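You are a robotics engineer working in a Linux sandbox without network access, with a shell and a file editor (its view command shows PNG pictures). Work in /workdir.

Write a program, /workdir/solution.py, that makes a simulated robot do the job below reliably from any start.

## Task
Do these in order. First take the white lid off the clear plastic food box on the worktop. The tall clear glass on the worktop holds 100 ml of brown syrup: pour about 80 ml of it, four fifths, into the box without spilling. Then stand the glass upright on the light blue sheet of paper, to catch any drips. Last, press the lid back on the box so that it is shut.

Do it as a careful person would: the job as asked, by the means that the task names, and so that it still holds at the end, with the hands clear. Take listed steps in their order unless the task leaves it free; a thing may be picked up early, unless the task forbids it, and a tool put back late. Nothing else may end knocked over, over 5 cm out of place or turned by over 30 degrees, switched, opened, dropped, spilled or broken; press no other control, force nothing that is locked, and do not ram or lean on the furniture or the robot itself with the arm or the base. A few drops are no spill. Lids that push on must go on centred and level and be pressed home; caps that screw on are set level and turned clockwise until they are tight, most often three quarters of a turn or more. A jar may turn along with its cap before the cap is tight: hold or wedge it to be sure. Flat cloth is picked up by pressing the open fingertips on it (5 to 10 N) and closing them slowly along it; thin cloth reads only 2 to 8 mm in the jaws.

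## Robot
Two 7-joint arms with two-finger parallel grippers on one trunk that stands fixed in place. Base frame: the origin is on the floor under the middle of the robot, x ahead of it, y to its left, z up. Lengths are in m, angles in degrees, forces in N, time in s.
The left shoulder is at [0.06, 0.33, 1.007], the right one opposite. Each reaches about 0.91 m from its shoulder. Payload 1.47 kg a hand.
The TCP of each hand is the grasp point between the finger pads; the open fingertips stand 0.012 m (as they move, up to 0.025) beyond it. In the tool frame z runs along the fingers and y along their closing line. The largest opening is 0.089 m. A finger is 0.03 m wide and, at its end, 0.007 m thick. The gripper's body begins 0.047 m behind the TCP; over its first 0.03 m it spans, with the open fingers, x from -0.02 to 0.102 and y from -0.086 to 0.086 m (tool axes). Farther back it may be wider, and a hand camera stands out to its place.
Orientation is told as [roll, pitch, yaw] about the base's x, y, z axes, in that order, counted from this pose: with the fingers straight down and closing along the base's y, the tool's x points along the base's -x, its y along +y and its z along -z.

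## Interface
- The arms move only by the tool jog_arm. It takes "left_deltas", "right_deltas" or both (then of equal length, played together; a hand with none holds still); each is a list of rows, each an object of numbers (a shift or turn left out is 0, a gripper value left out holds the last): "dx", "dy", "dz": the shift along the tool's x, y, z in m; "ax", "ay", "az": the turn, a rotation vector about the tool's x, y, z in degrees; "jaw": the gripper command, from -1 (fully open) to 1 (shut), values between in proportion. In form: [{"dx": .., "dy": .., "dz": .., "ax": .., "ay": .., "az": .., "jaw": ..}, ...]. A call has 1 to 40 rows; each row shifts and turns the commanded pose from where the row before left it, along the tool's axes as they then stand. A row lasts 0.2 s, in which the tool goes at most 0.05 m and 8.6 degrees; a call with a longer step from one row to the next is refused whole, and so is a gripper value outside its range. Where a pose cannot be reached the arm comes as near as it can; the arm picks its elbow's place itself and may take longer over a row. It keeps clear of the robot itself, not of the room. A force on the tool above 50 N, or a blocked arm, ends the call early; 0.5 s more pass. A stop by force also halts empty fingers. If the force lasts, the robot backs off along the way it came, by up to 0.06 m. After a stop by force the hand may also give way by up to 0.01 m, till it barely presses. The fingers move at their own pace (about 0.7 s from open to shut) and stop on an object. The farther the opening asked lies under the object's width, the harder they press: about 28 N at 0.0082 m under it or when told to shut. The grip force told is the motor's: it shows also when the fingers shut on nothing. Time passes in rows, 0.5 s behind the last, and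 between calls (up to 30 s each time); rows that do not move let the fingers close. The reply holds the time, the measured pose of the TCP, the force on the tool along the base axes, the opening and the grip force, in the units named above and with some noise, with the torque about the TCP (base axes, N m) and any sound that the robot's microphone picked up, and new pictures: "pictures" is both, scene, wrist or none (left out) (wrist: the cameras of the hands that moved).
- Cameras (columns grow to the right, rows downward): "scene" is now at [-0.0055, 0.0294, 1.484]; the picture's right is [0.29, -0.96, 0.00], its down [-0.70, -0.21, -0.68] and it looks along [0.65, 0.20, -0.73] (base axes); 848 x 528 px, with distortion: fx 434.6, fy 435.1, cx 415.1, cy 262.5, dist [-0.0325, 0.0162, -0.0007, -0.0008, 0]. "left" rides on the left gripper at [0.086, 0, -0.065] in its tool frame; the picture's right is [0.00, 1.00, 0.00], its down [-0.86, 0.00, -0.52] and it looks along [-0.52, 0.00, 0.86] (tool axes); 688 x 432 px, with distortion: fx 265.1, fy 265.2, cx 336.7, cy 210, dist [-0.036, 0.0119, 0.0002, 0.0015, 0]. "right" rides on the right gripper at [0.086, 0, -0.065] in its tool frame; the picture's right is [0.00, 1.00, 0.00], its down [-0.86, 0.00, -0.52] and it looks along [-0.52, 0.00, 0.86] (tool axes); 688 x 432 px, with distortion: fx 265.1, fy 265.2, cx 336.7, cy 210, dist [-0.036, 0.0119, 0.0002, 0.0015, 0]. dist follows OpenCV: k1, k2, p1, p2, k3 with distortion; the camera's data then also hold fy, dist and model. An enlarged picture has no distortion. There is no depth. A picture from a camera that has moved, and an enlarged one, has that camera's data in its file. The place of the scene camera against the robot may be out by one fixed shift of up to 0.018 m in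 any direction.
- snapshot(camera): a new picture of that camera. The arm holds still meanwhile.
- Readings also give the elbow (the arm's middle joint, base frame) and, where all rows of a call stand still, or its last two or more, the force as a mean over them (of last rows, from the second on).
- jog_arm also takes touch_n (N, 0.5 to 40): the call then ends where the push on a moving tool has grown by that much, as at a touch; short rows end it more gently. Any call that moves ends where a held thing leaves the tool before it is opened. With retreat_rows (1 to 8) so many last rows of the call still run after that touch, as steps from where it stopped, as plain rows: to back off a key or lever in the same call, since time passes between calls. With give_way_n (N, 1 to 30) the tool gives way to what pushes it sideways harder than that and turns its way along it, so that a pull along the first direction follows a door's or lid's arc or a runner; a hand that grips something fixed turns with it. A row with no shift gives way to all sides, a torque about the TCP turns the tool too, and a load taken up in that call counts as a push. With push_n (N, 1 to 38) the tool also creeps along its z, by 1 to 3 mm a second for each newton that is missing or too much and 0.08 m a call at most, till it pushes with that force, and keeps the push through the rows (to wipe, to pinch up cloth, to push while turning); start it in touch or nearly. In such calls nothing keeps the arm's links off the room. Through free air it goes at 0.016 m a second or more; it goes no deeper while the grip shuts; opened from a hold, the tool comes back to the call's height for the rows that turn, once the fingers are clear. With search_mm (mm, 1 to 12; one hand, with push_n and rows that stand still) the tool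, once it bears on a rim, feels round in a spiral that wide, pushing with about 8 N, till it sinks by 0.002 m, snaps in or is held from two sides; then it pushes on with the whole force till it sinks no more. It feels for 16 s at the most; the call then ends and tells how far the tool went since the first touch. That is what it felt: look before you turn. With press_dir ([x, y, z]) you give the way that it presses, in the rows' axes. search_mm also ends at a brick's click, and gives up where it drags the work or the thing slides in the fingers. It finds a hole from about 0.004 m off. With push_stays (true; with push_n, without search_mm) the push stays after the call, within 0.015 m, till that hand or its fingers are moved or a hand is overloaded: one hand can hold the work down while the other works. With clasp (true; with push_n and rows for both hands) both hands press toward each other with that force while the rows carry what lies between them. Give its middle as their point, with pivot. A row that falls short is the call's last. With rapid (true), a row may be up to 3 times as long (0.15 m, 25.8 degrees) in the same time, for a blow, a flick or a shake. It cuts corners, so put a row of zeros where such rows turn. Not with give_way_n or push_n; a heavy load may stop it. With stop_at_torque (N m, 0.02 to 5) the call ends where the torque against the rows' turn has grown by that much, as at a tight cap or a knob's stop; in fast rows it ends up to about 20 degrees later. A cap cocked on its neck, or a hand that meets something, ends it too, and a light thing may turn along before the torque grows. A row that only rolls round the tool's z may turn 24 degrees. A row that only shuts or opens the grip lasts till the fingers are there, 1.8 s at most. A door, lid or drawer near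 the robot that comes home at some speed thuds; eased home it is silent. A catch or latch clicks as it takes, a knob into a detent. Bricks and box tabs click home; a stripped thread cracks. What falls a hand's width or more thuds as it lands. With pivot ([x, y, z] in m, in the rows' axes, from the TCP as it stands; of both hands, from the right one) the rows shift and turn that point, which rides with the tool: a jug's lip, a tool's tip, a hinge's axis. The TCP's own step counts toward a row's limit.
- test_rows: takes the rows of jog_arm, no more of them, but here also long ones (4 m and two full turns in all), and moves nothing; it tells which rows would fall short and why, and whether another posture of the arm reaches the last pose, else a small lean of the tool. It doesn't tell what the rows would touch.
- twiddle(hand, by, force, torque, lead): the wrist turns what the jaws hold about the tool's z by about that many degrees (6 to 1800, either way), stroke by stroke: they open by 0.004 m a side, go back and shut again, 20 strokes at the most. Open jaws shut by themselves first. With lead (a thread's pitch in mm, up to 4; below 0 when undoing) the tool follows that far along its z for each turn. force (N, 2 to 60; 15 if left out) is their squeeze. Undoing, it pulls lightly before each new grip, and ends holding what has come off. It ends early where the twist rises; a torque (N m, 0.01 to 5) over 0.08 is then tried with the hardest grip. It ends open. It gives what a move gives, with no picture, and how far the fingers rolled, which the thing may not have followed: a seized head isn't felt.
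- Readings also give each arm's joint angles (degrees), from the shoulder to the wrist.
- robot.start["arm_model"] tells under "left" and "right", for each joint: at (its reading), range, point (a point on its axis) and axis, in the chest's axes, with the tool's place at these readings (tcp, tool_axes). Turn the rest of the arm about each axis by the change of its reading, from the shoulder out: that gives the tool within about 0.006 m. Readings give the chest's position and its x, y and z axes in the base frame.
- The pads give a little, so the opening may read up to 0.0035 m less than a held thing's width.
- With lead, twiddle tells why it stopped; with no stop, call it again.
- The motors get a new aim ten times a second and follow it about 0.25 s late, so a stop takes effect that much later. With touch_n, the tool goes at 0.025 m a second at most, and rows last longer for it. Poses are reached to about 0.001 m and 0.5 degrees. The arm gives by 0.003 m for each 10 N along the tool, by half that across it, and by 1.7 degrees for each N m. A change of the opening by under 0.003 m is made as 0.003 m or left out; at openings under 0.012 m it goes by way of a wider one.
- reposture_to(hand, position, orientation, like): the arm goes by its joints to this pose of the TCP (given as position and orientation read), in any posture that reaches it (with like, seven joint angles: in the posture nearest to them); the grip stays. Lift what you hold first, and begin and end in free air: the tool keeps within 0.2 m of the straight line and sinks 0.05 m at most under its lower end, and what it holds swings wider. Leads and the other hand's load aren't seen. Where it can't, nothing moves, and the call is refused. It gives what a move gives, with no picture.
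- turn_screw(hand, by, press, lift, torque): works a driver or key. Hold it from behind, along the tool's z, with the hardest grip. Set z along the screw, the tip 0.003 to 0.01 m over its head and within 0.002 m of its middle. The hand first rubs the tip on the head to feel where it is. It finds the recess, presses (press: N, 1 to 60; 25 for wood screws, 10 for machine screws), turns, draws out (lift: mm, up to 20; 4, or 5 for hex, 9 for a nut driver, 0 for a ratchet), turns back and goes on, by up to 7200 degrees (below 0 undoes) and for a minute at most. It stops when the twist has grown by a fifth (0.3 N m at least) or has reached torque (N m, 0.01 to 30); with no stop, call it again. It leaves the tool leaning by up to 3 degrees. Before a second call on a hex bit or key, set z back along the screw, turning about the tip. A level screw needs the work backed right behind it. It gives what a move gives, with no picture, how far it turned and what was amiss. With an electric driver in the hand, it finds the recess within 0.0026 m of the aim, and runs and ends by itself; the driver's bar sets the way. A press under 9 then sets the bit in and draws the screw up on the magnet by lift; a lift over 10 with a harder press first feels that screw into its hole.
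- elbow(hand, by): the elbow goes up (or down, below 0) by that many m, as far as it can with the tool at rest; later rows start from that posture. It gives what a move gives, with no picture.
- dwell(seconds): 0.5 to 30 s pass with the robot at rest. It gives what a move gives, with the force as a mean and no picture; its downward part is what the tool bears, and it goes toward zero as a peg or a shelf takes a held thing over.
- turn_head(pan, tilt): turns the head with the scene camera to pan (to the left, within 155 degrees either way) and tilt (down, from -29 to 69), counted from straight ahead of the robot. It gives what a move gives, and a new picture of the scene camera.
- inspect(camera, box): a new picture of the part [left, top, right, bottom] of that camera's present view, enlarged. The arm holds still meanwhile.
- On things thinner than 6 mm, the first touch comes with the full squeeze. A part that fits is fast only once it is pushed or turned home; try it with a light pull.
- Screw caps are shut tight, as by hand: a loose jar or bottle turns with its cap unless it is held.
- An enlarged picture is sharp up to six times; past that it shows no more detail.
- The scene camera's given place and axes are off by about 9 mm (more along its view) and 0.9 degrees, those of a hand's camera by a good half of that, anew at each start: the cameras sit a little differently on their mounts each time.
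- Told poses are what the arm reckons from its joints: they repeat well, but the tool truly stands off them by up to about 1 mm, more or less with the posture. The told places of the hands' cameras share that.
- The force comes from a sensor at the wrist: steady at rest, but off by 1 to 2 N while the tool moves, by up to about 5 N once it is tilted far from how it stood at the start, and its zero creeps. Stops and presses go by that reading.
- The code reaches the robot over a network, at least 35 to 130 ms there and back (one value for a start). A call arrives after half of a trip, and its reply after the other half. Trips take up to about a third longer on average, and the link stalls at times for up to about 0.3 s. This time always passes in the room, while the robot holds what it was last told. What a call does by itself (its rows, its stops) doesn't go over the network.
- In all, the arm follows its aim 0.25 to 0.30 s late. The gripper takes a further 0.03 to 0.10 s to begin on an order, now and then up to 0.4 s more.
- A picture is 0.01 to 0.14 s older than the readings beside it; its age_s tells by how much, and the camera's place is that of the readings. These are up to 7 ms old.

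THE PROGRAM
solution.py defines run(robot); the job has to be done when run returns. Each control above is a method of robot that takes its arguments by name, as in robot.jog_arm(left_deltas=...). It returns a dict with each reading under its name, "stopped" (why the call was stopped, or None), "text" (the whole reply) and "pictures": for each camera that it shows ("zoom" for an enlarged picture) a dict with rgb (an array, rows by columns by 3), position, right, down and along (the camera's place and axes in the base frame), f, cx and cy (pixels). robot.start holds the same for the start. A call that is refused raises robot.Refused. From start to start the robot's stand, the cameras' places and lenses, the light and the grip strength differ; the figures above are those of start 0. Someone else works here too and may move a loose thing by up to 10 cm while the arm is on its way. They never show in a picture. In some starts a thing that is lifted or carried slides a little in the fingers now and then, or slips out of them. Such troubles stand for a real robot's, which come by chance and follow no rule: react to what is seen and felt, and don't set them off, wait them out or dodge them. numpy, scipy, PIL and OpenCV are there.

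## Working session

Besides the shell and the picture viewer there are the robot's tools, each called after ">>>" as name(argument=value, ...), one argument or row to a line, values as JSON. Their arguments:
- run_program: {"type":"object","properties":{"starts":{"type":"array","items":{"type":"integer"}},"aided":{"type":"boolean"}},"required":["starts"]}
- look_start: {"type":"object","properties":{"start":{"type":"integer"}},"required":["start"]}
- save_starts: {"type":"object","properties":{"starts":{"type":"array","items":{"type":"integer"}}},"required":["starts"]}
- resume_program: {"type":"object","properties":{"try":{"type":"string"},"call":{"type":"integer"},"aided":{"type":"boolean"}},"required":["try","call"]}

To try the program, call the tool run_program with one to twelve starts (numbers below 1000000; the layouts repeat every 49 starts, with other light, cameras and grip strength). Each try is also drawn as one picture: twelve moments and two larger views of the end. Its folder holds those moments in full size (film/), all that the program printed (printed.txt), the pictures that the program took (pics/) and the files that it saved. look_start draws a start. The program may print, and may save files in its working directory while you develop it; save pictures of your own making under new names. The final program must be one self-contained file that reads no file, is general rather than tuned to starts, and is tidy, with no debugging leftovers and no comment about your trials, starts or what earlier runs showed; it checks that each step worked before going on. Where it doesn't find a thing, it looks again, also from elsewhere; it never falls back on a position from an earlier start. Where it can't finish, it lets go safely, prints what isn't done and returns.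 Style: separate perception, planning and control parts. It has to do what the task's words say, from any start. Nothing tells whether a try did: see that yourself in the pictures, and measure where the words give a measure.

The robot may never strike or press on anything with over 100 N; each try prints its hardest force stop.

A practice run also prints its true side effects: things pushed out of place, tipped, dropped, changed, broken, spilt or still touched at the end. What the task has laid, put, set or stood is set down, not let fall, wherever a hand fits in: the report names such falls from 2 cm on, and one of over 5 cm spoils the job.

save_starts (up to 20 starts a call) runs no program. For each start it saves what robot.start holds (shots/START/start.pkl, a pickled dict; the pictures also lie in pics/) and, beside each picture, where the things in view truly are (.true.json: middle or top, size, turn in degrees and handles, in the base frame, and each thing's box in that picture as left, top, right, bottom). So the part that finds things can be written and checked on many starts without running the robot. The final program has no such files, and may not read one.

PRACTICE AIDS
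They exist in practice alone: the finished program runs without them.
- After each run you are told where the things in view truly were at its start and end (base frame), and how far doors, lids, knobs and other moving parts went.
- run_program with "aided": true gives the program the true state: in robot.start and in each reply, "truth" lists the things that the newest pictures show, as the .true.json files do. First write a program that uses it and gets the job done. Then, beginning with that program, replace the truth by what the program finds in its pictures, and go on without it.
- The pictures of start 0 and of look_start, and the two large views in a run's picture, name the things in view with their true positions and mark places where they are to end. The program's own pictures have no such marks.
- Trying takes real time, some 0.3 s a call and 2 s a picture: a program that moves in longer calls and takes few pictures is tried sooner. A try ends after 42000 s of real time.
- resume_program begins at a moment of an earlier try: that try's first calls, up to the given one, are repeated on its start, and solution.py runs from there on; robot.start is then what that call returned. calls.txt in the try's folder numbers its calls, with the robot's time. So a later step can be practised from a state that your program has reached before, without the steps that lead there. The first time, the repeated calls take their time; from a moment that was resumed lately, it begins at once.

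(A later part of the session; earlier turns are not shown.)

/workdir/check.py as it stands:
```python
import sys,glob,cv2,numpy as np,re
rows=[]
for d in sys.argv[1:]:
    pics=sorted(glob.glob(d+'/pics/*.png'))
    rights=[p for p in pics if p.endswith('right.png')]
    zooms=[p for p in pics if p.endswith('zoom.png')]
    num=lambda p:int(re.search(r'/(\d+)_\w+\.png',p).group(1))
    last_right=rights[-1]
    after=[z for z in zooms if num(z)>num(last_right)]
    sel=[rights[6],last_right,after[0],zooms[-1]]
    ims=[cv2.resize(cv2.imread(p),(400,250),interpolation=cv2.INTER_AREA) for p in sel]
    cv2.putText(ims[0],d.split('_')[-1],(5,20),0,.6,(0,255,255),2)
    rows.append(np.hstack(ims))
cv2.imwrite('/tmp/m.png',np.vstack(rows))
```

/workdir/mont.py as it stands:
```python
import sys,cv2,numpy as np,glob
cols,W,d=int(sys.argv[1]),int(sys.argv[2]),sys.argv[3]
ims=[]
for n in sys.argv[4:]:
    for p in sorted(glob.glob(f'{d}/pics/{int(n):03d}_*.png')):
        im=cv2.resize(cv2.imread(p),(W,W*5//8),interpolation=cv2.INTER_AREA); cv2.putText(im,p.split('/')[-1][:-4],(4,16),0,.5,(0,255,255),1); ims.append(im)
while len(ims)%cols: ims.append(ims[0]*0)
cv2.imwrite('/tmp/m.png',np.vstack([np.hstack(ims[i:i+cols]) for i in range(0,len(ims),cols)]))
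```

```bash
cd /workdir && ls runs/038_start53644/pics | grep png | tr '\n' ' '; echo; ls runs/038_start108199/pics | grep png | tr '\n' ' '; echo; sed -n 40,70p runs/038_start108199/calls.txt; grep -n "^def \|^class \|    def " solution.py
```

```text
000_left.png 000_right.png 000_scene.png 001_left.png 002_right.png 003_scene.png 007_left.png 008_right.png 009_scene.png 010_zoom.png 011_scene.png 014_left.png 015_right.png 016_scene.png 017_zoom.png 020_zoom.png 023_zoom.png 027_zoom.png 037_left.png 044_left.png 047_scene.png 051_right.png 053_right.png 059_right.png 061_right.png 068_right.png 070_right.png 076_right.png 077_zoom.png 080_right.png 082_right.png 084_right.png 086_right.png 087_zoom.png 095_right.png 096_right.png 099_right.png 101_right.png 103_right.png 105_right.png 106_scene.png 107_zoom.png 109_right.png 111_right.png 113_right.png 114_scene.png 115_zoom.png 120_scene.png 121_zoom.png 122_right.png 124_left.png 126_left.png 127_zoom.png 129_left.png 130_zoom.png 134_left.png 135_zoom.png 140_zoom.png 141_left.png 142_zoom.png 147_zoom.png 149_zoom.png 
000_left.png 000_right.png 000_scene.png 001_left.png 002_right.png 003_scene.png 007_left.png 008_right.png 009_scene.png 010_zoom.png 011_scene.png 014_left.png 015_right.png 016_scene.png 017_zoom.png 020_zoom.png 023_zoom.png 027_zoom.png 037_left.png 044_left.png 047_scene.png 051_right.png 053_right.png 059_right.png 061_right.png 068_right.png 071_right.png 077_right.png 078_zoom.png 080_right.png 082_right.png 084_right.png 087_right.png 088_zoom.png 095_right.png 096_right.png 099_right.png 101_right.png 103_right.png 105_right.png 106_scene.png 107_zoom.png 109_right.png 111_right.png 113_right.png 114_scene.png 115_zoom.png 121_scene.png 122_zoom.png 123_right.png 125_left.png 127_left.png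 128_zoom.png 130_left.png 131_zoom.png 135_left.png 136_zoom.png 141_zoom.png 142_left.png 143_zoom.png 148_zoom.png 150_zoom.png 
40 53.3 s snapshot
41 57.7 s reposture_to
42 59.5 s jog_arm
43 59.6 s snapshot
44 60.6 s jog_arm
45 60.7 s snapshot
46 61.8 s jog_arm
47 63.4 s jog_arm
48 65.1 s jog_arm
49 66.5 s jog_arm
50 66.7 s snapshot
51 68.3 s dwell
52 68.4 s snapshot
53 70.0 s dwell
54 71.1 s jog_arm
55 72.1 s jog_arm
56 73.9 s jog_arm
57 75.1 s jog_arm
58 75.2 s snapshot
59 76.3 s jog_arm
60 76.4 s snapshot
61 77.4 s jog_arm
62 79.0 s jog_arm
63 80.3 s jog_arm
64 81.7 s jog_arm
65 81.8 s snapshot
66 81.9 s inspect
67 83.1 s jog_arm
68 83.2 s snapshot
69 84.7 s jog_arm
70 84.8 s snapshot
18:class Trouble(Exception):
22:class Slipped(Trouble):
33:def unit(vector):
37:def turn(axis, degrees):
41:def heading(azimuth):
46:class Pose:
52:    def upright(place, yaw=0.0):
55:    def __matmul__(self, other):
58:    def __call__(self, points):
61:    def inverse(self):
64:    def shifted(self, shift):
67:    def turned(self, axis, degrees, about):
71:    def nudged(self, step):
75:    def toward(self, other, share):
80:    def distance(self, other):
83:    def angle(self, other):
87:    def yaw(self):
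92:    def tilt(self):
102:def rounded_ring(half_x, half_y, radius, z):
114:class Shape:
120:    def stacked(half_x, half_y, radius, profile, *more_parts):
158:class View:
161:    def __init__(self, camera, picture):
171:    def _distort(self, flat):
179:    def project(self, points):
184:    def bearings(self, pixels):
192:    def rays(self, pixels):
195:    def on_plane(self, pixels, height):
198:    def contains(self, pixels, margin=0):
202:    def pixel_size(self, points):
206:def meet_plane(pose, bearings, height):
211:def sample(image, pixels):
217:def level_grid(centre, half_sizes, step):
223:def peak_offset(before, top, after):
227:def nearest_to_rays(origins, rays):
238:def rough_worktop(first, second):
263:def speckle_map(view, grid):
274:def unit_rows(vectors):
278:def match_speckles(map_a, map_b, reach, half=14):
303:class Calibration:
313:    def __init__(self, height):
317:    def correct(self, view):
321:    def refine(self, views, centre, rounds):
349:    def _adjust(self, views, ties):
354:        def poses(values):
359:        def misfits(values):
389:def silhouette(view, shape, pose, spacing, covers=()):
412:def edge_colours(view):
418:def nearest_edges(colours, pixels, normals, reach, spacing):
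443:def fit_shape(views, shape, guess, spread, reach=0.006, covers=()):
481:def search_shape(views, shape, centre, half_sizes):
515:def find_shape(views, shape, near, reach):
517:    def searched(_):
520:    def around(pose):
532:def whiteness(view, lid):
534:    def colours(scales):
542:def spot_shut_box(views, height):
554:def find_pinched_lid(views, expected):
568:def find_loose_lid(views, expected, box, reach):
573:    def searched(drop, leans):
597:def brownness(view):
604:def syrupness(view):
611:def blobs(mask, least):
618:def find_syrup(view, height):
645:def within_reach(points):
649:def longest_run(flags):
655:def strongest_step(profile, stations, rising, near):
663:def syrup_band(view, syrup, glass, eye):
680:def syrup_sides(view, syrup, glass, eye, band):
698:def sight_glass(view, glass):
713:def sight_held_glass(view, glass):
725:def find_paper(view, height):
759:def fingertip_reach(opening):
765:def hand_axes(azimuth, pitch, camera_below=False):
771:def survey_pose(hand, box):
793:def peeled(angle):
797:def droop(lid_in_hand):
802:def tab_clearance(lid, box):
808:def propped(height):
819:def pinchable(lid, box):
823:def on_its_tabs(lid, box):
827:def clasp_pose(hand, lid, gap, worktop):
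836:def dragging_pose(lid, gap):
843:def nesting_path():
861:def sunk_home(lid, box):
866:def press_pose(lid, gap):
885:def out_of_the_way(glass_spot, box):
891:def pouring_pose(box, tilt):
901:def tipping_strokes(tilt):
910:def next_tilt(tilt, poured):
926:class Rig:
929:    def __init__(self, robot):
937:    def call(self, control, **arguments):
947:    def _view(self, camera, picture):
951:    def look(self, camera):
954:    def turn_head(self, pan, tilt):
957:    def zoom(self, scene, point, width):
966:    def wait(self, seconds):
969:    def play(self, paths, **options):
981:    def follow(self, paths):
996:    def move(self, goals, speed=0.18, spin=35):
1004:class Arm:
1007:    def __init__(self, rig, name):
1013:    def pose(self):
1020:    def opening(self):
1024:    def holding(self):
1027:    def check_hold(self):
1031:    def rows(self, path):
1040:    def rows_needed(self, goal, speed, spin=35):
1044:    def line(self, goal, count):
1047:    def rest_of(self, path):
1051:    def follow(self, path):
1054:    def move(self, goal, speed=0.18, spin=35):
1057:    def shift(self, shift, speed=0.18):
1060:    def settle(self, goal, speed=0.18):
1067:    def touch(self, goal, force):
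1072:    def swing(self, goal, work):
1087:    def set_opening(self, opening):
1092:    def grip(self, width):
1099:    def push(self, force):
1103:    def back_off(self, distance):
1117:class Lookout:
1120:    def __init__(self, rig):
1127:    def height(self):
1130:    def on_worktop(self, pose):
1133:    def look_with_hands(self):
1137:    def find_worktop(self):
1146:    def calibrate(self, guess, rounds):
1159:    def survey(self):
1176:    def box_stayed(self, shape):
1193:    def box_under(self, lid, guess):
1202:    def close_up(self, box):
1205:    def glass_spot(self):
1213:    def paper_spot(self):
1220:    def held_lid(self, expected):
1225:    def loose_lid(self, expected):
1240:class Work:
1243:    def __init__(self, rig, lookout):
1249:    def box(self):
1252:    def persist(self, attempt, failure):
1263:    def release(self):
1272:class LidWork(Work):
1275:    def __init__(self, rig, lookout):
1281:    def lid(self):
1284:    def take_off(self):
1289:    def put_on(self):
1297:    def hover(self):
1304:    def loosen(self):
1310:    def stand_by_box(self):
1323:    def grip_box(self):
1328:    def pinch_tab(self, lid):
1336:    def peel(self):
1352:    def stayed_level(self):
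1356:    def take_aside(self):
1368:    def look_at_hold(self):
1378:    def carry(self, lid, speed=0.15):
1382:    def lift(self, speed=0.05):
1391:    def park(self):
1401:    def find_loose(self):
1410:    def retake(self, lid):
1428:    def drag_clear(self, lid):
1441:    def hoist(self, lid):
1443:        def hands(pose, gap, rise=0.0):
1463:    def seat(self):
1477:    def nest(self):
1494:    def is_seated(self, lid):
1498:    def press_home(self):
1514:    def let_go_of_box(self):
1521:    def release(self):
1531:    def put_down(self):
1543:class GlassWork(Work):
1546:    def __init__(self, rig, lookout):
1553:    def glass(self):
1556:    def clear_way_to_box(self):
1559:    def pour(self):
1562:    def stand_on_paper(self):
1566:    def move_aside(self):
1577:    def pour_some(self):
1593:    def secure(self):
1603:    def sits_well(self):
1614:    def pick_up(self):
1625:    def go_over_glass(self):
1642:    def grip(self):
1658:    def move(self, glass, speed=0.1):
1661:    def carry(self, glass):
1671:    def bring_over_box(self):
1682:    def tip(self, tilt):
1690:    def take_to_paper(self):
1704:    def look_for_paper(self):
1713:    def release(self):
1724:    def leave(self):
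1727:    def put_down(self):
1742:def let_go_safely(rig, *works):
1753:def run(robot):
```

```bash
cd /workdir && python check.py runs/038_start{20311,31422,42533,53644,64755,75866} && cp /tmp/m.png /tmp/m1.png && python check.py runs/038_start{86977,97088,108199,219300,320411,431522} && cp /tmp/m.png /tmp/m2.png
```

```text
(no output)
```

View /tmp/m1.png

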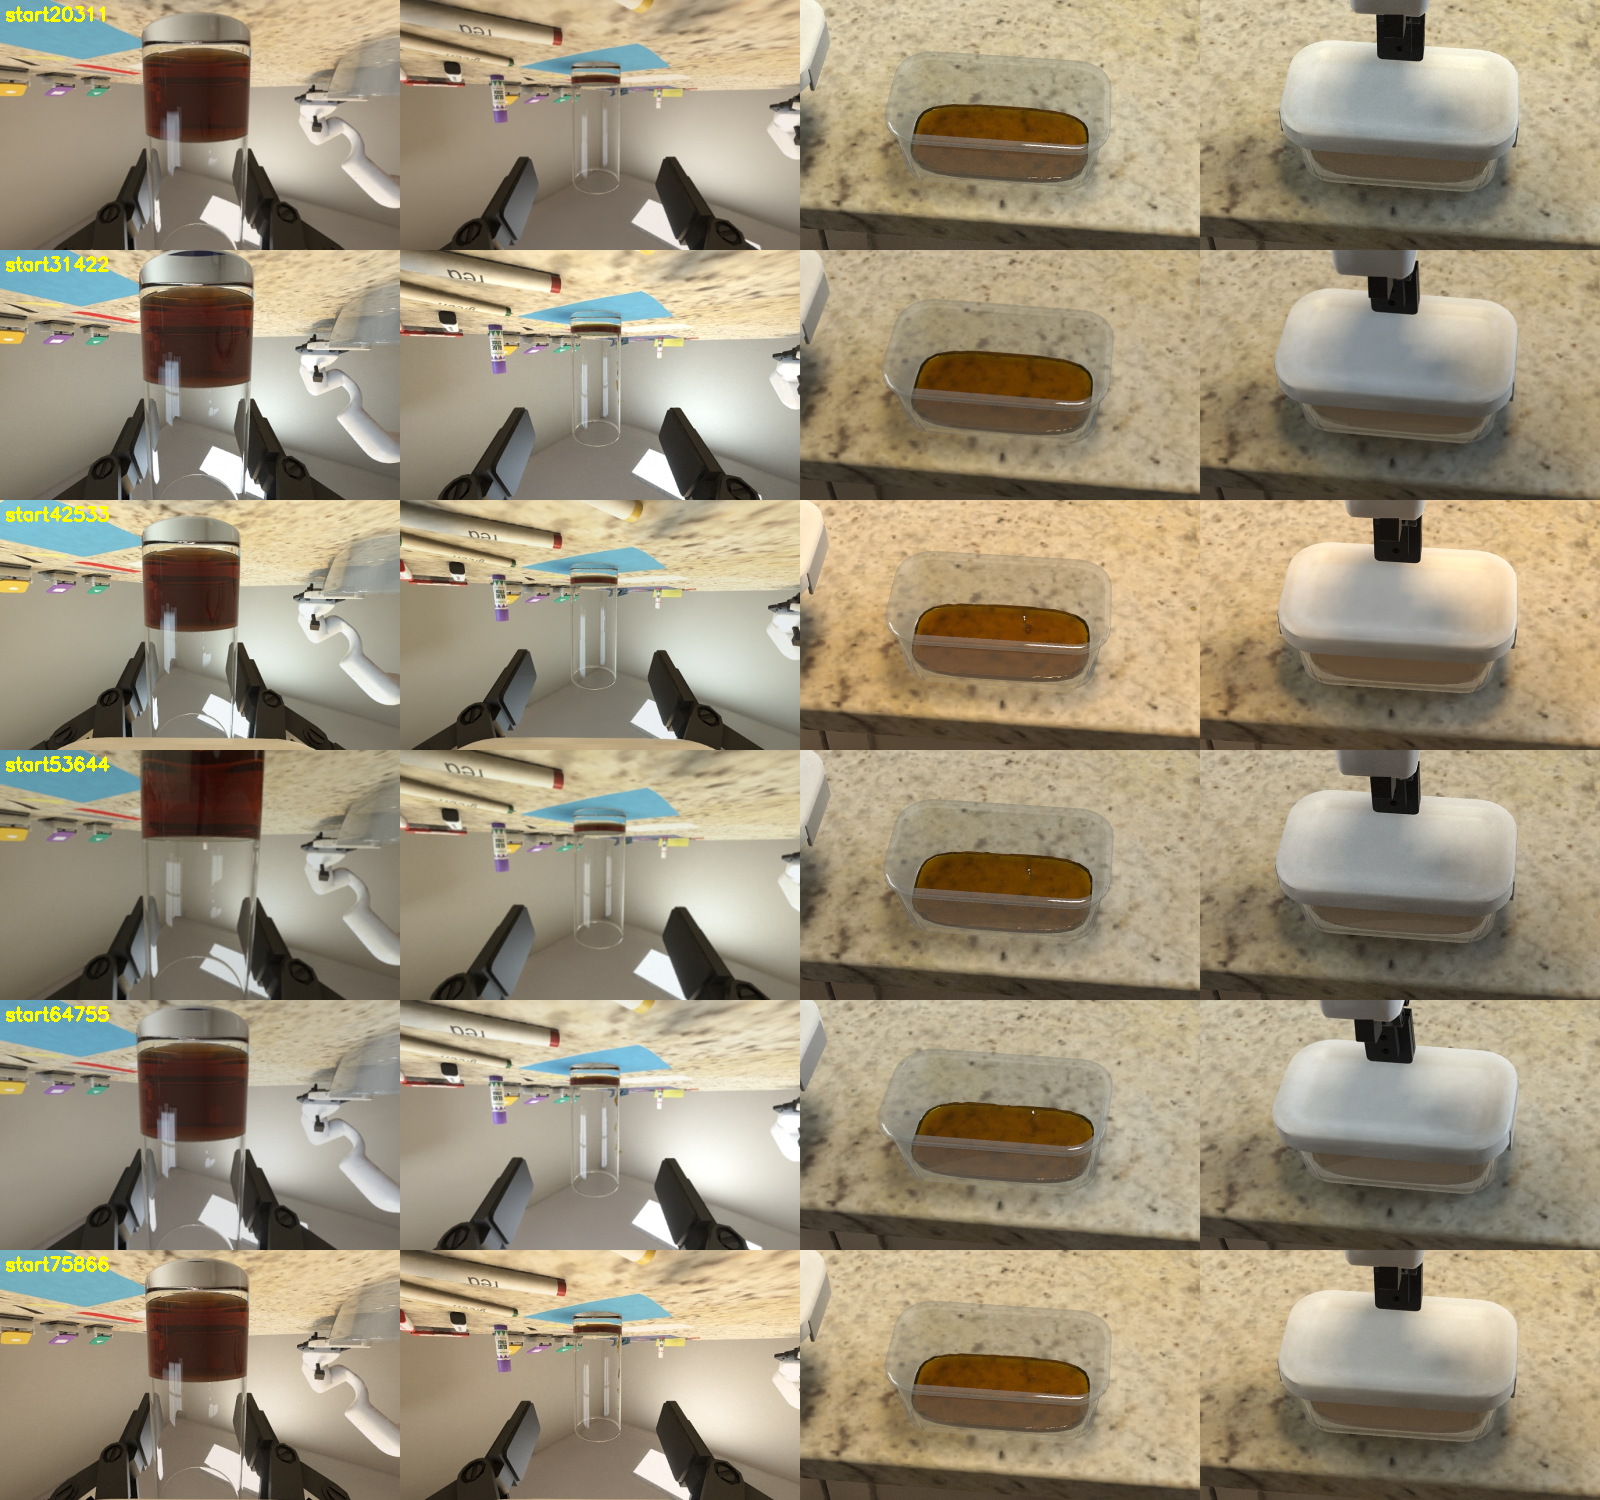

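View /tmp/m2.png

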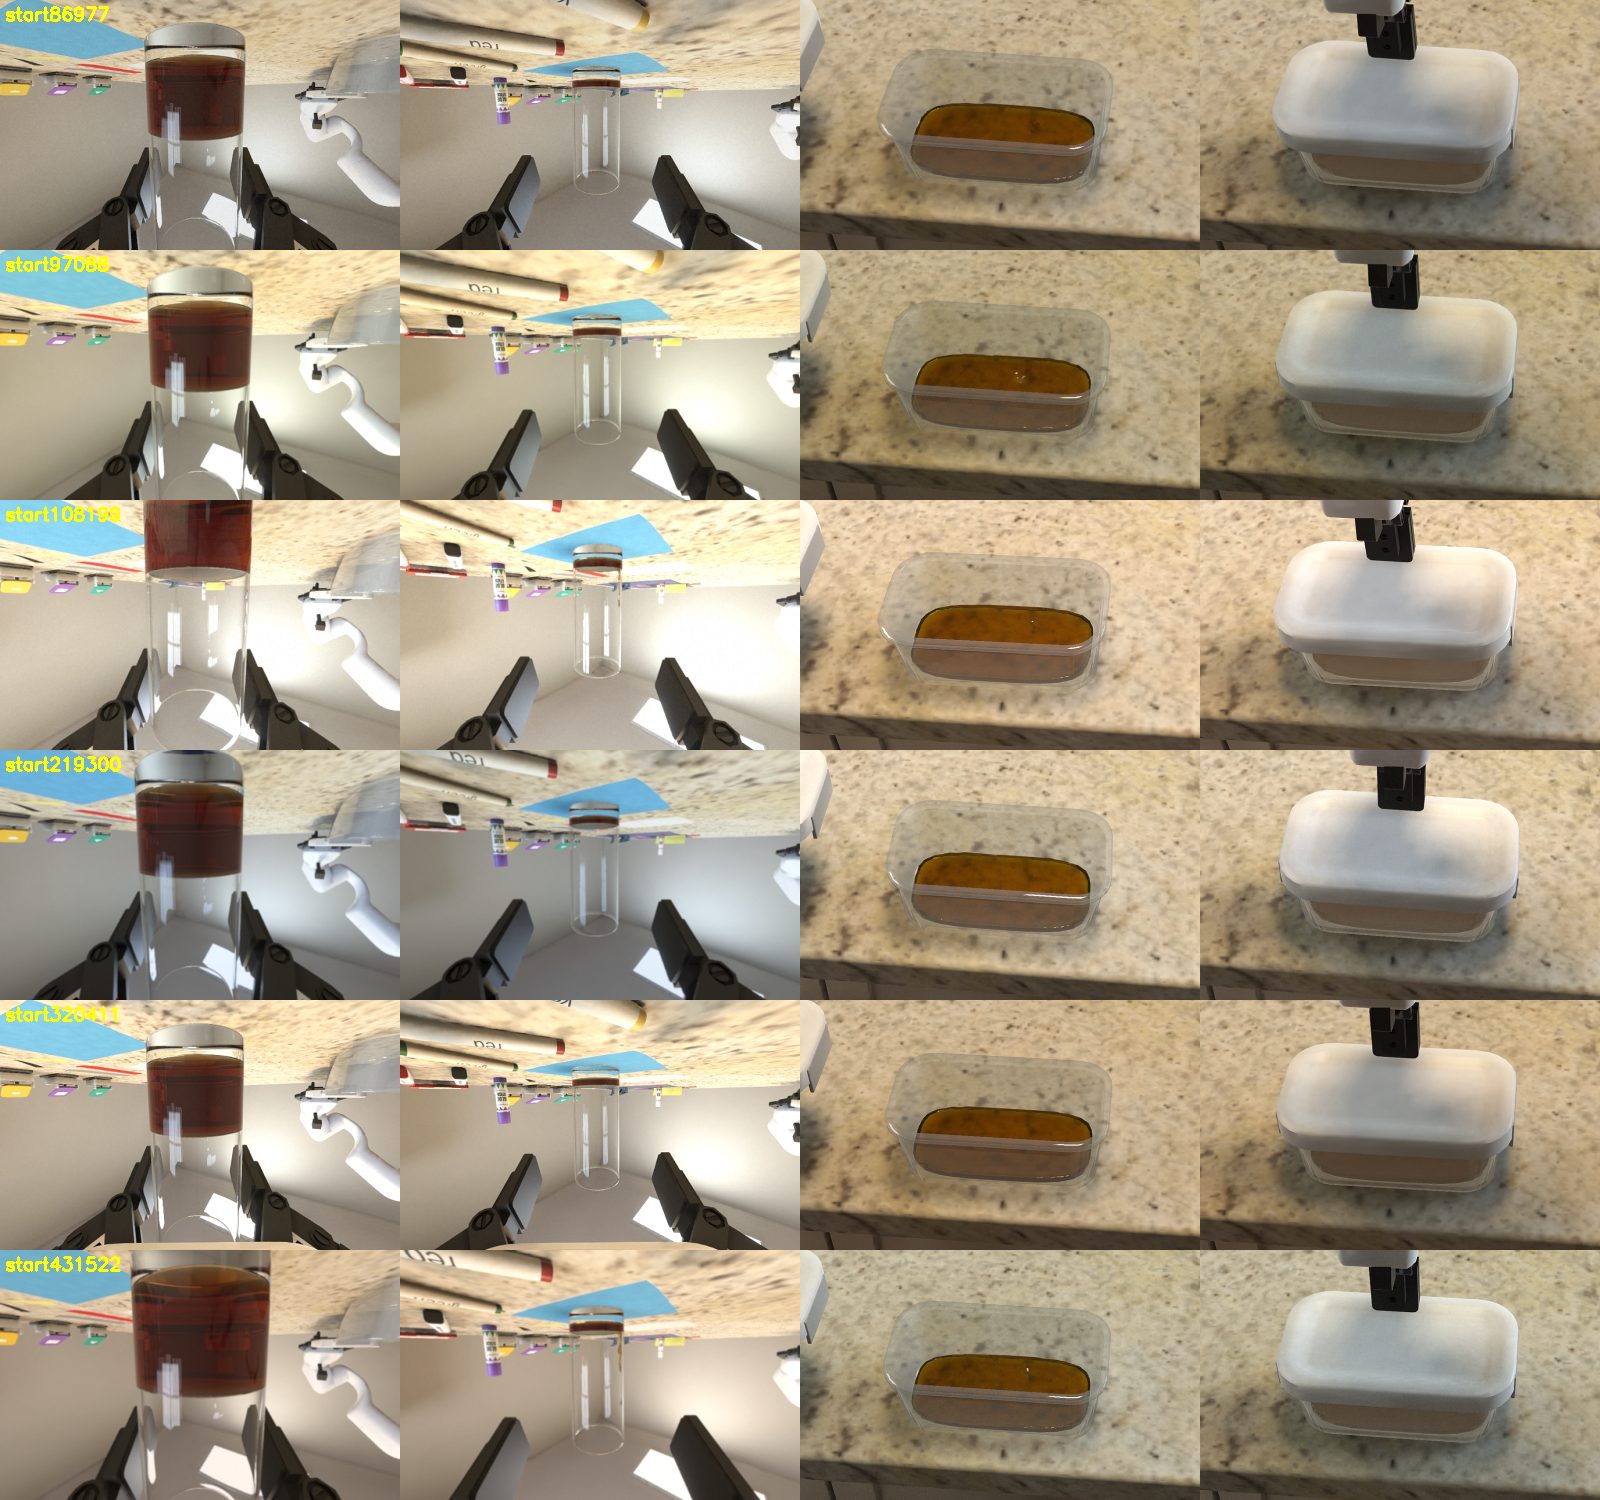

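```bash
cd /workdir && sed -n 1543,1790p solution.py
```

```text
class GlassWork(Work):
    """The right hand pours from the glass and stands it down. stand is where it last stood."""

    def __init__(self, rig, lookout):
        super().__init__(rig, lookout)
        self.stand = None
        self.depth = self.full_depth = None
        self.tilt = None

    @property
    def glass(self):
        return self.right.pose @ self.in_hand

    def clear_way_to_box(self):
        self.persist(self.move_aside, "the glass could not be moved out of the way")

    def pour(self):
        self.persist(self.pour_some, "too little of the syrup would pour")

    def stand_on_paper(self):
        self.persist(self.take_to_paper, "the glass could not be stood on the blue paper")
        self.leave()

    def move_aside(self):
        """Stand the glass farther back if it is where the right hand has to go for the box."""
        spot = self.lookout.glass_spot()
        aside = None if spot is None else out_of_the_way(spot, self.box)
        if aside is not None:
            self.secure()
            self.carry(Pose.upright(aside + CARRY_HEIGHT * Z, PICK_AZIMUTH))
            self.release()
            self.leave()
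        return True

    def pour_some(self):
        """Measure the syrup; true if enough is poured, else tip the glass for what is missing."""
        self.secure()
        self.full_depth = self.full_depth or self.depth
        poured = 1 - self.depth / self.full_depth
        if poured > POURED_SHARE - POUR_TOLERANCE:
            print(f"{poured:.0%} of the syrup is poured.")
            return True
        self.bring_over_box()
        if self.in_hand.distance(GLASS_HOLD.inverse()) > POURING_PLAY:
            self.put_down()
        else:
            self.tilt = next_tilt(self.tilt, poured)
            self.tip(self.tilt)
        return False

    def secure(self):
        """See to it that the glass is held and shows in the fingers; if not, grip it anew."""
        for _ in range(TRIES):
            if self.in_hand is None:
                self.pick_up()
            if self.sits_well():
                return
            self.put_down()
        raise Trouble("the glass does not stay in the fingers")

    def sits_well(self):
        """Measure the upright glass in the fingers and its syrup; false if it has slid too far."""
        for _ in range(2):
            sight = sight_held_glass(self.rig.look("right"), self.glass)
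            self.right.check_hold()
            if sight:
                self.in_hand, self.depth = self.right.pose.inverse() @ sight[0], sight[1]
                return True
            self.rig.wait(1)
        return False

    def pick_up(self):
        for _ in range(2 * TRIES):
            if self.stand is None or self.right.aim.distance(self.stand @ GLASS_HOLD) > 0.15:
                self.go_over_glass()
            if self.grip():
                return
            self.right.set_opening(WIDEST_OPENING)
            self.right.move(self.stand @ GLASS_STANDOFF, speed=0.1)
            self.stand = None
        raise Trouble("the glass could not be picked up")

    def go_over_glass(self):
        """Find the glass from well above the things, where the hand also has room to roll over."""
        height = self.lookout.height + GLASS_OVERHEAD.place[2]
        self.right.shift((height - self.right.aim.place[2]) * Z)
        spot = self.lookout.glass_spot()
        for _ in range(2):
            if spot is None:
                self.right.shift(-0.08 * Y)
                spot = self.lookout.glass_spot()
        if spot is None:
            raise Trouble("the glass was not found")
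        self.stand = Pose.upright(spot, PICK_AZIMUTH)
        if self.right.aim.angle(self.stand @ GLASS_OVERHEAD) > 90:
            self.right.swing(self.stand @ GLASS_OVERHEAD, "glass")
        else:
            self.right.move(self.stand @ GLASS_OVERHEAD)

    def grip(self):
        """Close in on the glass by sight, grip it and lift it a little; true if that went well."""
        for share in (0, 0.33):
            self.right.move(self.stand @ GLASS_STANDOFF.toward(GLASS_HOLD, share), speed=0.15)
            glass = sight_glass(self.rig.look("right"), self.stand)
            if glass is None or glass.distance(self.stand) > 0.03:
                return False
            self.stand = self.lookout.on_worktop(glass)
        for share in (0.5, 1):
            self.right.move(self.stand @ GLASS_STANDOFF.toward(GLASS_HOLD, share), speed=0.06)
        if not self.right.grip(2 * GLASS_RADIUS):
            return False
        self.in_hand = GLASS_HOLD.inverse()
        self.right.shift(CARRY_HEIGHT * Z, speed=0.05)
        return True

    def move(self, glass, speed=0.1):
        self.right.move(glass @ self.in_hand.inverse(), speed, spin=20)

    def carry(self, glass):
        """Move the glass in short legs, with a look at the hold after each."""
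        start = self.glass
        legs = int(start.distance(glass) / LONGEST_LEG) + 1
        for leg in range(legs):
            self.move(start.toward(glass, (leg + 1) / legs))
            if not self.sits_well():
                self.put_down()
                raise Slipped("the glass has slid in the fingers")

    def bring_over_box(self):
        for _ in range(TRIES):
            self.lookout.box_stayed(BOX)
            start = pouring_pose(self.box, 0)
            if self.glass.distance(start) > 0.02:
                self.carry(self.glass.shifted((start.place[2] - self.glass.place[2]) * Z))
                self.carry(start)
            if self.lookout.box_stayed(BOX):
                return
        raise Trouble("the glass could not be brought over the box")

    def tip(self, tilt):
        """Tip the glass over the box and back, and let the syrup run down its wall."""
        hand = self.in_hand.inverse()
        self.move(pouring_pose(self.box, 0), speed=0.05)
        for tilts in tipping_strokes(tilt):
            self.right.follow([pouring_pose(self.box, t) @ hand for t in tilts])
        self.rig.wait(1.5)

    def take_to_paper(self):
        """Stand the glass on the sheet; true if it is then seen standing in the sheet's middle."""
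        self.secure()
        paper = self.look_for_paper()
        self.carry(Pose.upright(paper + CARRY_HEIGHT * Z, SET_AZIMUTH))
        seen = self.lookout.paper_spot()
        if seen is not None and np.linalg.norm(seen - paper) > 0.01:
            return False
        self.move(Pose.upright(paper + 0.012 * Z, SET_AZIMUTH), speed=0.06)
        self.release()
        seen = self.lookout.paper_spot()
        glass = sight_glass(self.rig.look("right"), self.stand)
        return glass and np.linalg.norm(glass.place - (paper if seen is None else seen)) < 0.02

    def look_for_paper(self):
        """Hold the glass aside, so that it hides nothing of the sheet."""
        for aside in ([-0.02, -0.1], [-0.08, -0.14], [0.04, -0.18]):
            self.carry(Pose.upright(self.stand.place + [*aside, 0.08], SET_AZIMUTH))
            paper = self.lookout.paper_spot()
            if paper is not None:
                return paper
        raise Trouble("the blue paper was not found")

    def release(self):
        """Lower the glass till the worktop bears it, let go and draw the hand back."""
        if self.in_hand is None:
            return
        stand = self.lookout.on_worktop(self.glass)
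        if self.right.holding:
            self.right.touch(stand.shifted(-0.015 * Z) @ self.in_hand.inverse(), 3)
        self.right.set_opening(WIDEST_OPENING)
        self.in_hand, self.stand = None, stand
        self.right.shift(-0.1 * stand.axes[:, 0], speed=0.1)

    def leave(self):
        self.right.shift([-0.04, -0.06, 0.12])

    def put_down(self):
        """Stand a glass that is still held back where it was picked up, and let go."""
        if self.right.holding and np.linalg.norm((self.glass.place - self.stand.place)[:2]) > 0.02:
            self.move(Pose.upright(self.glass.place + 0.06 * Z, self.glass.yaw))
            self.move(self.stand.shifted((self.glass.place[2] - self.stand.place[2]) * Z))
        self.release()


# ======================================================================================
# Control: the job
# ======================================================================================

FAILURES = (Trouble, np.linalg.LinAlgError, QhullError, cv2.error)


def let_go_safely(rig, *works):
    """Put down whatever the hands hold, and take them up out of the way."""
    actions = [action for work in works for action in (work.put_down, work.release)]
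    actions += [lambda arm=arm: arm.shift(0.08 * Z, speed=0.1) for arm in rig.arms]
    for action in actions:
        try:
            action()
        except FAILURES as trouble:
            print(f"While letting go: {trouble}.")


def run(robot):
    rig = Rig(robot)
    lookout = Lookout(rig)
    lid, glass = LidWork(rig, lookout), GlassWork(rig, lookout)
    steps = [("take the lid off the box", [lookout.survey, glass.clear_way_to_box, lid.take_off]),
             ("pour the syrup into the box", [glass.pour]),
             ("stand the glass on the paper", [glass.stand_on_paper]),
             ("press the lid back on", [lid.put_on])]
    for done, (_, actions) in enumerate(steps):
        try:
            for action in actions:
                action()
        except FAILURES as trouble:
            print(f"Stopped: {trouble}.")
            let_go_safely(rig, glass, lid)
            print("Not done: " + "; ".join(name for name, _ in steps[done:]) + ".")
            return
    print("All steps are done.")
```

```bash
cd /workdir && python mont.py 4 420 runs/038_start53644 51 53 59 61 68 70 76 80 && cp /tmp/m.png /tmp/a.png && python mont.py 4 420 runs/038_start108199 51 53 59 61 68 71 77 80 && python -c "
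import cv2,numpy as np
cv2.imwrite('/tmp/m3.png',np.vstack([cv2.imread('/tmp/a.png'),cv2.imread('/tmp/m.png')]))" && sed -n 595,722p solution.py
```

```text
# ======================================================================================

def brownness(view):
    """How much more red than blue each pixel is, against the light's own colour."""
    red, _, blue = np.log(view.rgb.astype(np.float32) + 12).transpose(2, 0, 1)
    tint = cv2.GaussianBlur(red - blue, (0, 0), 0.7)
    return tint - np.percentile(tint[blue > np.median(blue)], 20)


def syrupness(view):
    """About one on syrup, which is brown and lets no blue through, and zero elsewhere."""
    blue = view.rgb[..., 2].astype(np.float32)
    dark = np.clip((1 - blue / np.percentile(blue, 60)) / 0.75, 0, 1)
    return dark * np.clip(brownness(view) / 0.25, 0, 1)


def blobs(mask, least):
    """The pixels (column, row) of each large enough patch in a mask."""
    count, labels, stats, _ = cv2.connectedComponentsWithStats(mask.astype(np.uint8))
    return [np.argwhere(labels == k)[:, ::-1] for k in range(1, count)
            if stats[k, cv2.CC_STAT_AREA] >= least]


def find_syrup(view, height):
    """Where the glass stands, from its dark syrup in a view from above, or None."""
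    green = view.rgb[..., 1].astype(np.float32)
    rows, columns = np.mgrid[:green.shape[0]:8, :green.shape[1]:8]
    on_top = within_reach(view.on_plane(np.dstack([columns, rows]), height))
    if not on_top.any():
        return None
    dark = green < 0.42 * np.percentile(green[::8, ::8][on_top], 70)
    mask = (dark & (brownness(view) > 0.1)).astype(np.uint8)
    mask = cv2.morphologyEx(mask, cv2.MORPH_CLOSE, np.ones((3, 3)))
    mask = cv2.morphologyEx(mask, cv2.MORPH_OPEN, np.ones((3, 3)))
    column = np.concatenate([rounded_ring(*[SYRUP_RADIUS] * 3, z) for z in (-0.02, 0.02)])
    best, best_overlap = None, 0.55
    for pixels in blobs(mask, 60):
        middle = view.on_plane(pixels.mean(0), height + GLASS_FLOOR + 0.02)
        if not within_reach(middle):
            continue
        seen = cv2.convexHull(pixels.astype(np.float32))
        expected = cv2.convexHull(view.project(middle + column).astype(np.float32))
        common = cv2.intersectConvexConvex(seen, expected)[0]
        filled = min(1.0, len(pixels) / max(cv2.contourArea(seen), 1))
        overlap = filled * common / (cv2.contourArea(seen) + cv2.contourArea(expected) - common)
        if overlap > best_overlap:
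            best, best_overlap = np.array([*middle[:2], height]), overlap
    return best


def within_reach(points):
    return (np.abs(points[..., 0] - 0.62) < 0.38) & (np.abs(points[..., 1]) < 0.5)


def longest_run(flags):
    """The indices of the longest unbroken stretch of true flags."""
    labels, _ = ndimage.label(flags)
    return np.flatnonzero(labels == 1 + np.bincount(labels, minlength=2)[1:].argmax())


def strongest_step(profile, stations, rising, near):
    """Where a profile rises (or falls) most steeply within ten stations of the index near."""
    slope = ndimage.gaussian_filter1d(profile, 1.5, order=1) * (1 if rising else -1)
    k = np.argmax(np.where(np.abs(np.arange(len(slope)) - near) <= 10, slope, -np.inf))
    k = int(np.clip(k, 1, len(stations) - 2))
    return stations[k] + np.clip(peak_offset(*slope[k - 1:k + 2]), -1, 1) * np.diff(stations)[0]


def syrup_band(view, syrup, glass, eye):
    """The heights in the glass between which syrup lies against its near wall, or None."""
    heights = np.arange(-0.015, 0.09, 0.0002)
    wall = np.array([SYRUP_RADIUS * turn(Z, a) @ unit(eye) for a in np.linspace(-50, 50, 21)])
    pixels = view.project(glass(wall[:, None] + heights[:, None] * Z))
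    shown = view.contains(pixels, 1)
    usable = shown.sum(0) >= 4
    profile = np.ma.median(np.ma.array(sample(syrup, pixels), mask=~shown), axis=0)
    heights, profile = heights[usable], profile.filled(0)[usable]
    run = longest_run(profile > 0.7)
    clear = np.flatnonzero(profile[:run[0]] < 0.5) if len(run) >= 5 else []
    if len(clear) < 3:
        return None
    return (strongest_step(profile, heights, True, clear[-1]),
            strongest_step(profile, heights, False, run[-1]))


def syrup_sides(view, syrup, glass, eye, band):
    """The bearings (rad) of the syrup's two sides, from that of the expected axis, or None."""
    reach = np.linalg.norm(eye)
    bearings = np.linspace(-0.06, 0.06, 600) / reach
    ranges = (reach * np.cos(bearings)
              - np.sqrt(np.maximum(SYRUP_RADIUS ** 2 - (reach * np.sin(bearings)) ** 2, 0)))
    wall = eye + ranges[:, None] * Rotation.from_rotvec(bearings[:, None] * Z).apply(-unit(eye))
    levels = band[0] + (band[1] - band[0]) * np.linspace(0.25, 0.75, 9)
    pixels = view.project(glass(wall + levels[:, None, None] * Z))
    profile = np.median(sample(syrup, pixels), axis=0)
    solid = ndimage.binary_opening(profile > 0.72, iterations=3)
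    run = longest_run(ndimage.binary_closing(solid, iterations=25))
    if not 0.045 < len(run) * 0.0002 < 0.085:
        return None
    return (strongest_step(profile, bearings, True, run[0]),
            strongest_step(profile, bearings, False, run[-1]))


def sight_glass(view, glass):
    """The pose of a standing glass near where it is expected, seen from the side, or None."""
    syrup = syrupness(view)
    for _ in range(3):
        eye = glass.inverse()(view.pose.place) * [1, 1, 0]
        band = syrup_band(view, syrup, glass, eye)
        sides = band and syrup_sides(view, syrup, glass, eye, band)
        if not sides:
            return None
        reach = SYRUP_RADIUS / np.sin(np.ptp(sides) / 2)
        axis = eye - reach * turn(Z, np.degrees(np.mean(sides))) @ unit(eye)
        glass = Pose(glass(axis + (band[0] - GLASS_FLOOR) * Z), glass.axes)
    return glass


def sight_held_glass(view, glass):
    """The pose of the upright glass in the fingers and the depth of its syrup, or None.

    Between the fingers it can only have slid along its axis.
    """
    eye = glass.inverse()(view.pose.place) * [1, 1, 0]
    band = syrup_band(view, syrupness(view), glass, eye)
    if band is None or not -0.025 < band[0] - GLASS_FLOOR < 0.008:
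        return None
    return Pose(glass((band[0] - GLASS_FLOOR) * Z), glass.axes), band[1] - band[0]
```

View /tmp/m3.png

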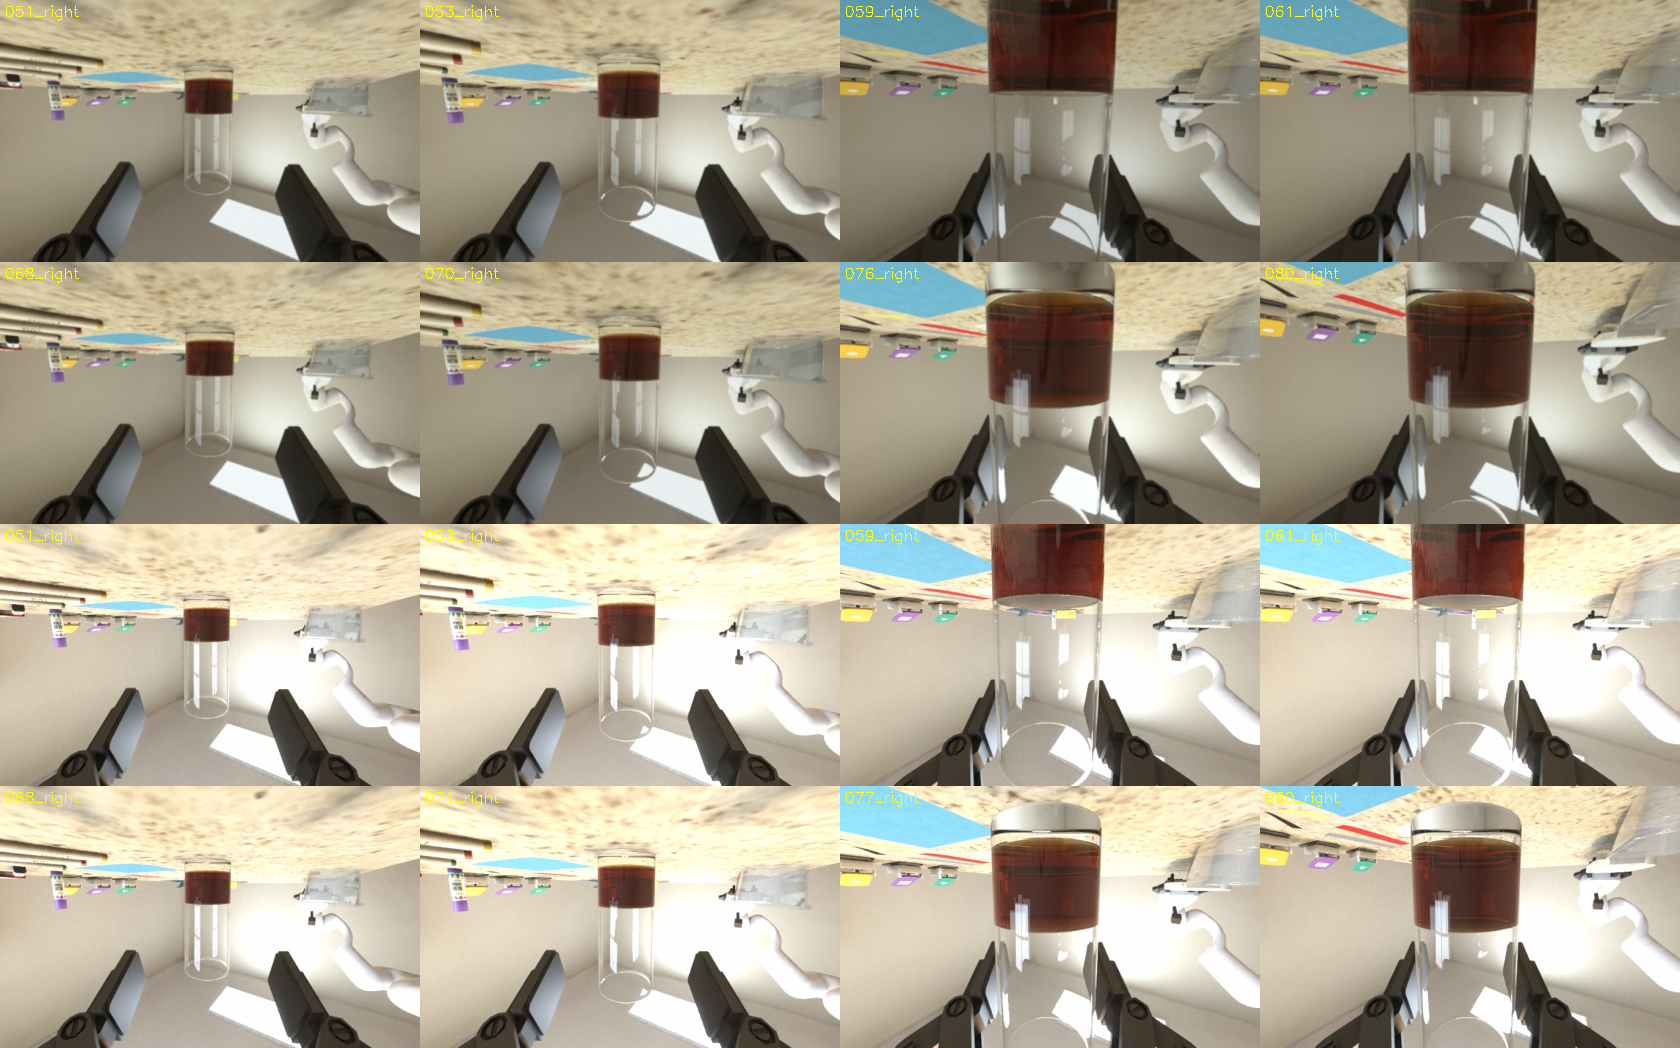

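```bash
cd /workdir && md5sum solution.py && for d in runs/037_* runs/038_*; do echo "$d calls=$(wc -l < $d/calls.txt) dwells=$(grep -c dwell $d/calls.txt) same=$(cmp -s $d/solution.py solution.py && echo yes || echo no) | $(tr '\n' ' ' < $d/printed.txt)"; done
```

```text
4bcd3ab98a1e3b88c01ef2ffda20d3c8  solution.py
runs/037_start13217 calls=123 dwells=1 same=yes | 81% of the syrup is poured. All steps are done. 
runs/037_start4409 calls=123 dwells=1 same=yes | 79% of the syrup is poured. All steps are done. 
runs/037_start5510 calls=124 dwells=1 same=yes | 79% of the syrup is poured. All steps are done. 
runs/038_start108199 calls=138 dwells=3 same=yes | 76% of the syrup is poured. All steps are done. 
runs/038_start20311 calls=123 dwells=1 same=yes | 80% of the syrup is poured. All steps are done. 
runs/038_start219300 calls=124 dwells=1 same=yes | 78% of the syrup is poured. All steps are done. 
runs/038_start31422 calls=122 dwells=1 same=yes | 79% of the syrup is poured. All steps are done. 
runs/038_start320411 calls=122 dwells=1 same=yes | 80% of the syrup is poured. All steps are done. 
runs/038_start42533 calls=123 dwells=1 same=yes | 79% of the syrup is poured. All steps are done. 
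runs/038_start431522 calls=123 dwells=1 same=yes | 78% of the syrup is poured. All steps are done. 
runs/038_start53644 calls=138 dwells=3 same=yes | 79% of the syrup is poured. All steps are done. 
runs/038_start64755 calls=122 dwells=1 same=yes | 78% of the syrup is poured. All steps are done. 
runs/038_start75866 calls=123 dwells=1 same=yes | 78% of the syrup is poured. All steps are done. 
runs/038_start86977 calls=122 dwells=1 same=yes | 80% of the syrup is poured. All steps are done. 
runs/038_start97088 calls=123 dwells=1 same=yes | 79% of the syrup is poured. All steps are done. 
```

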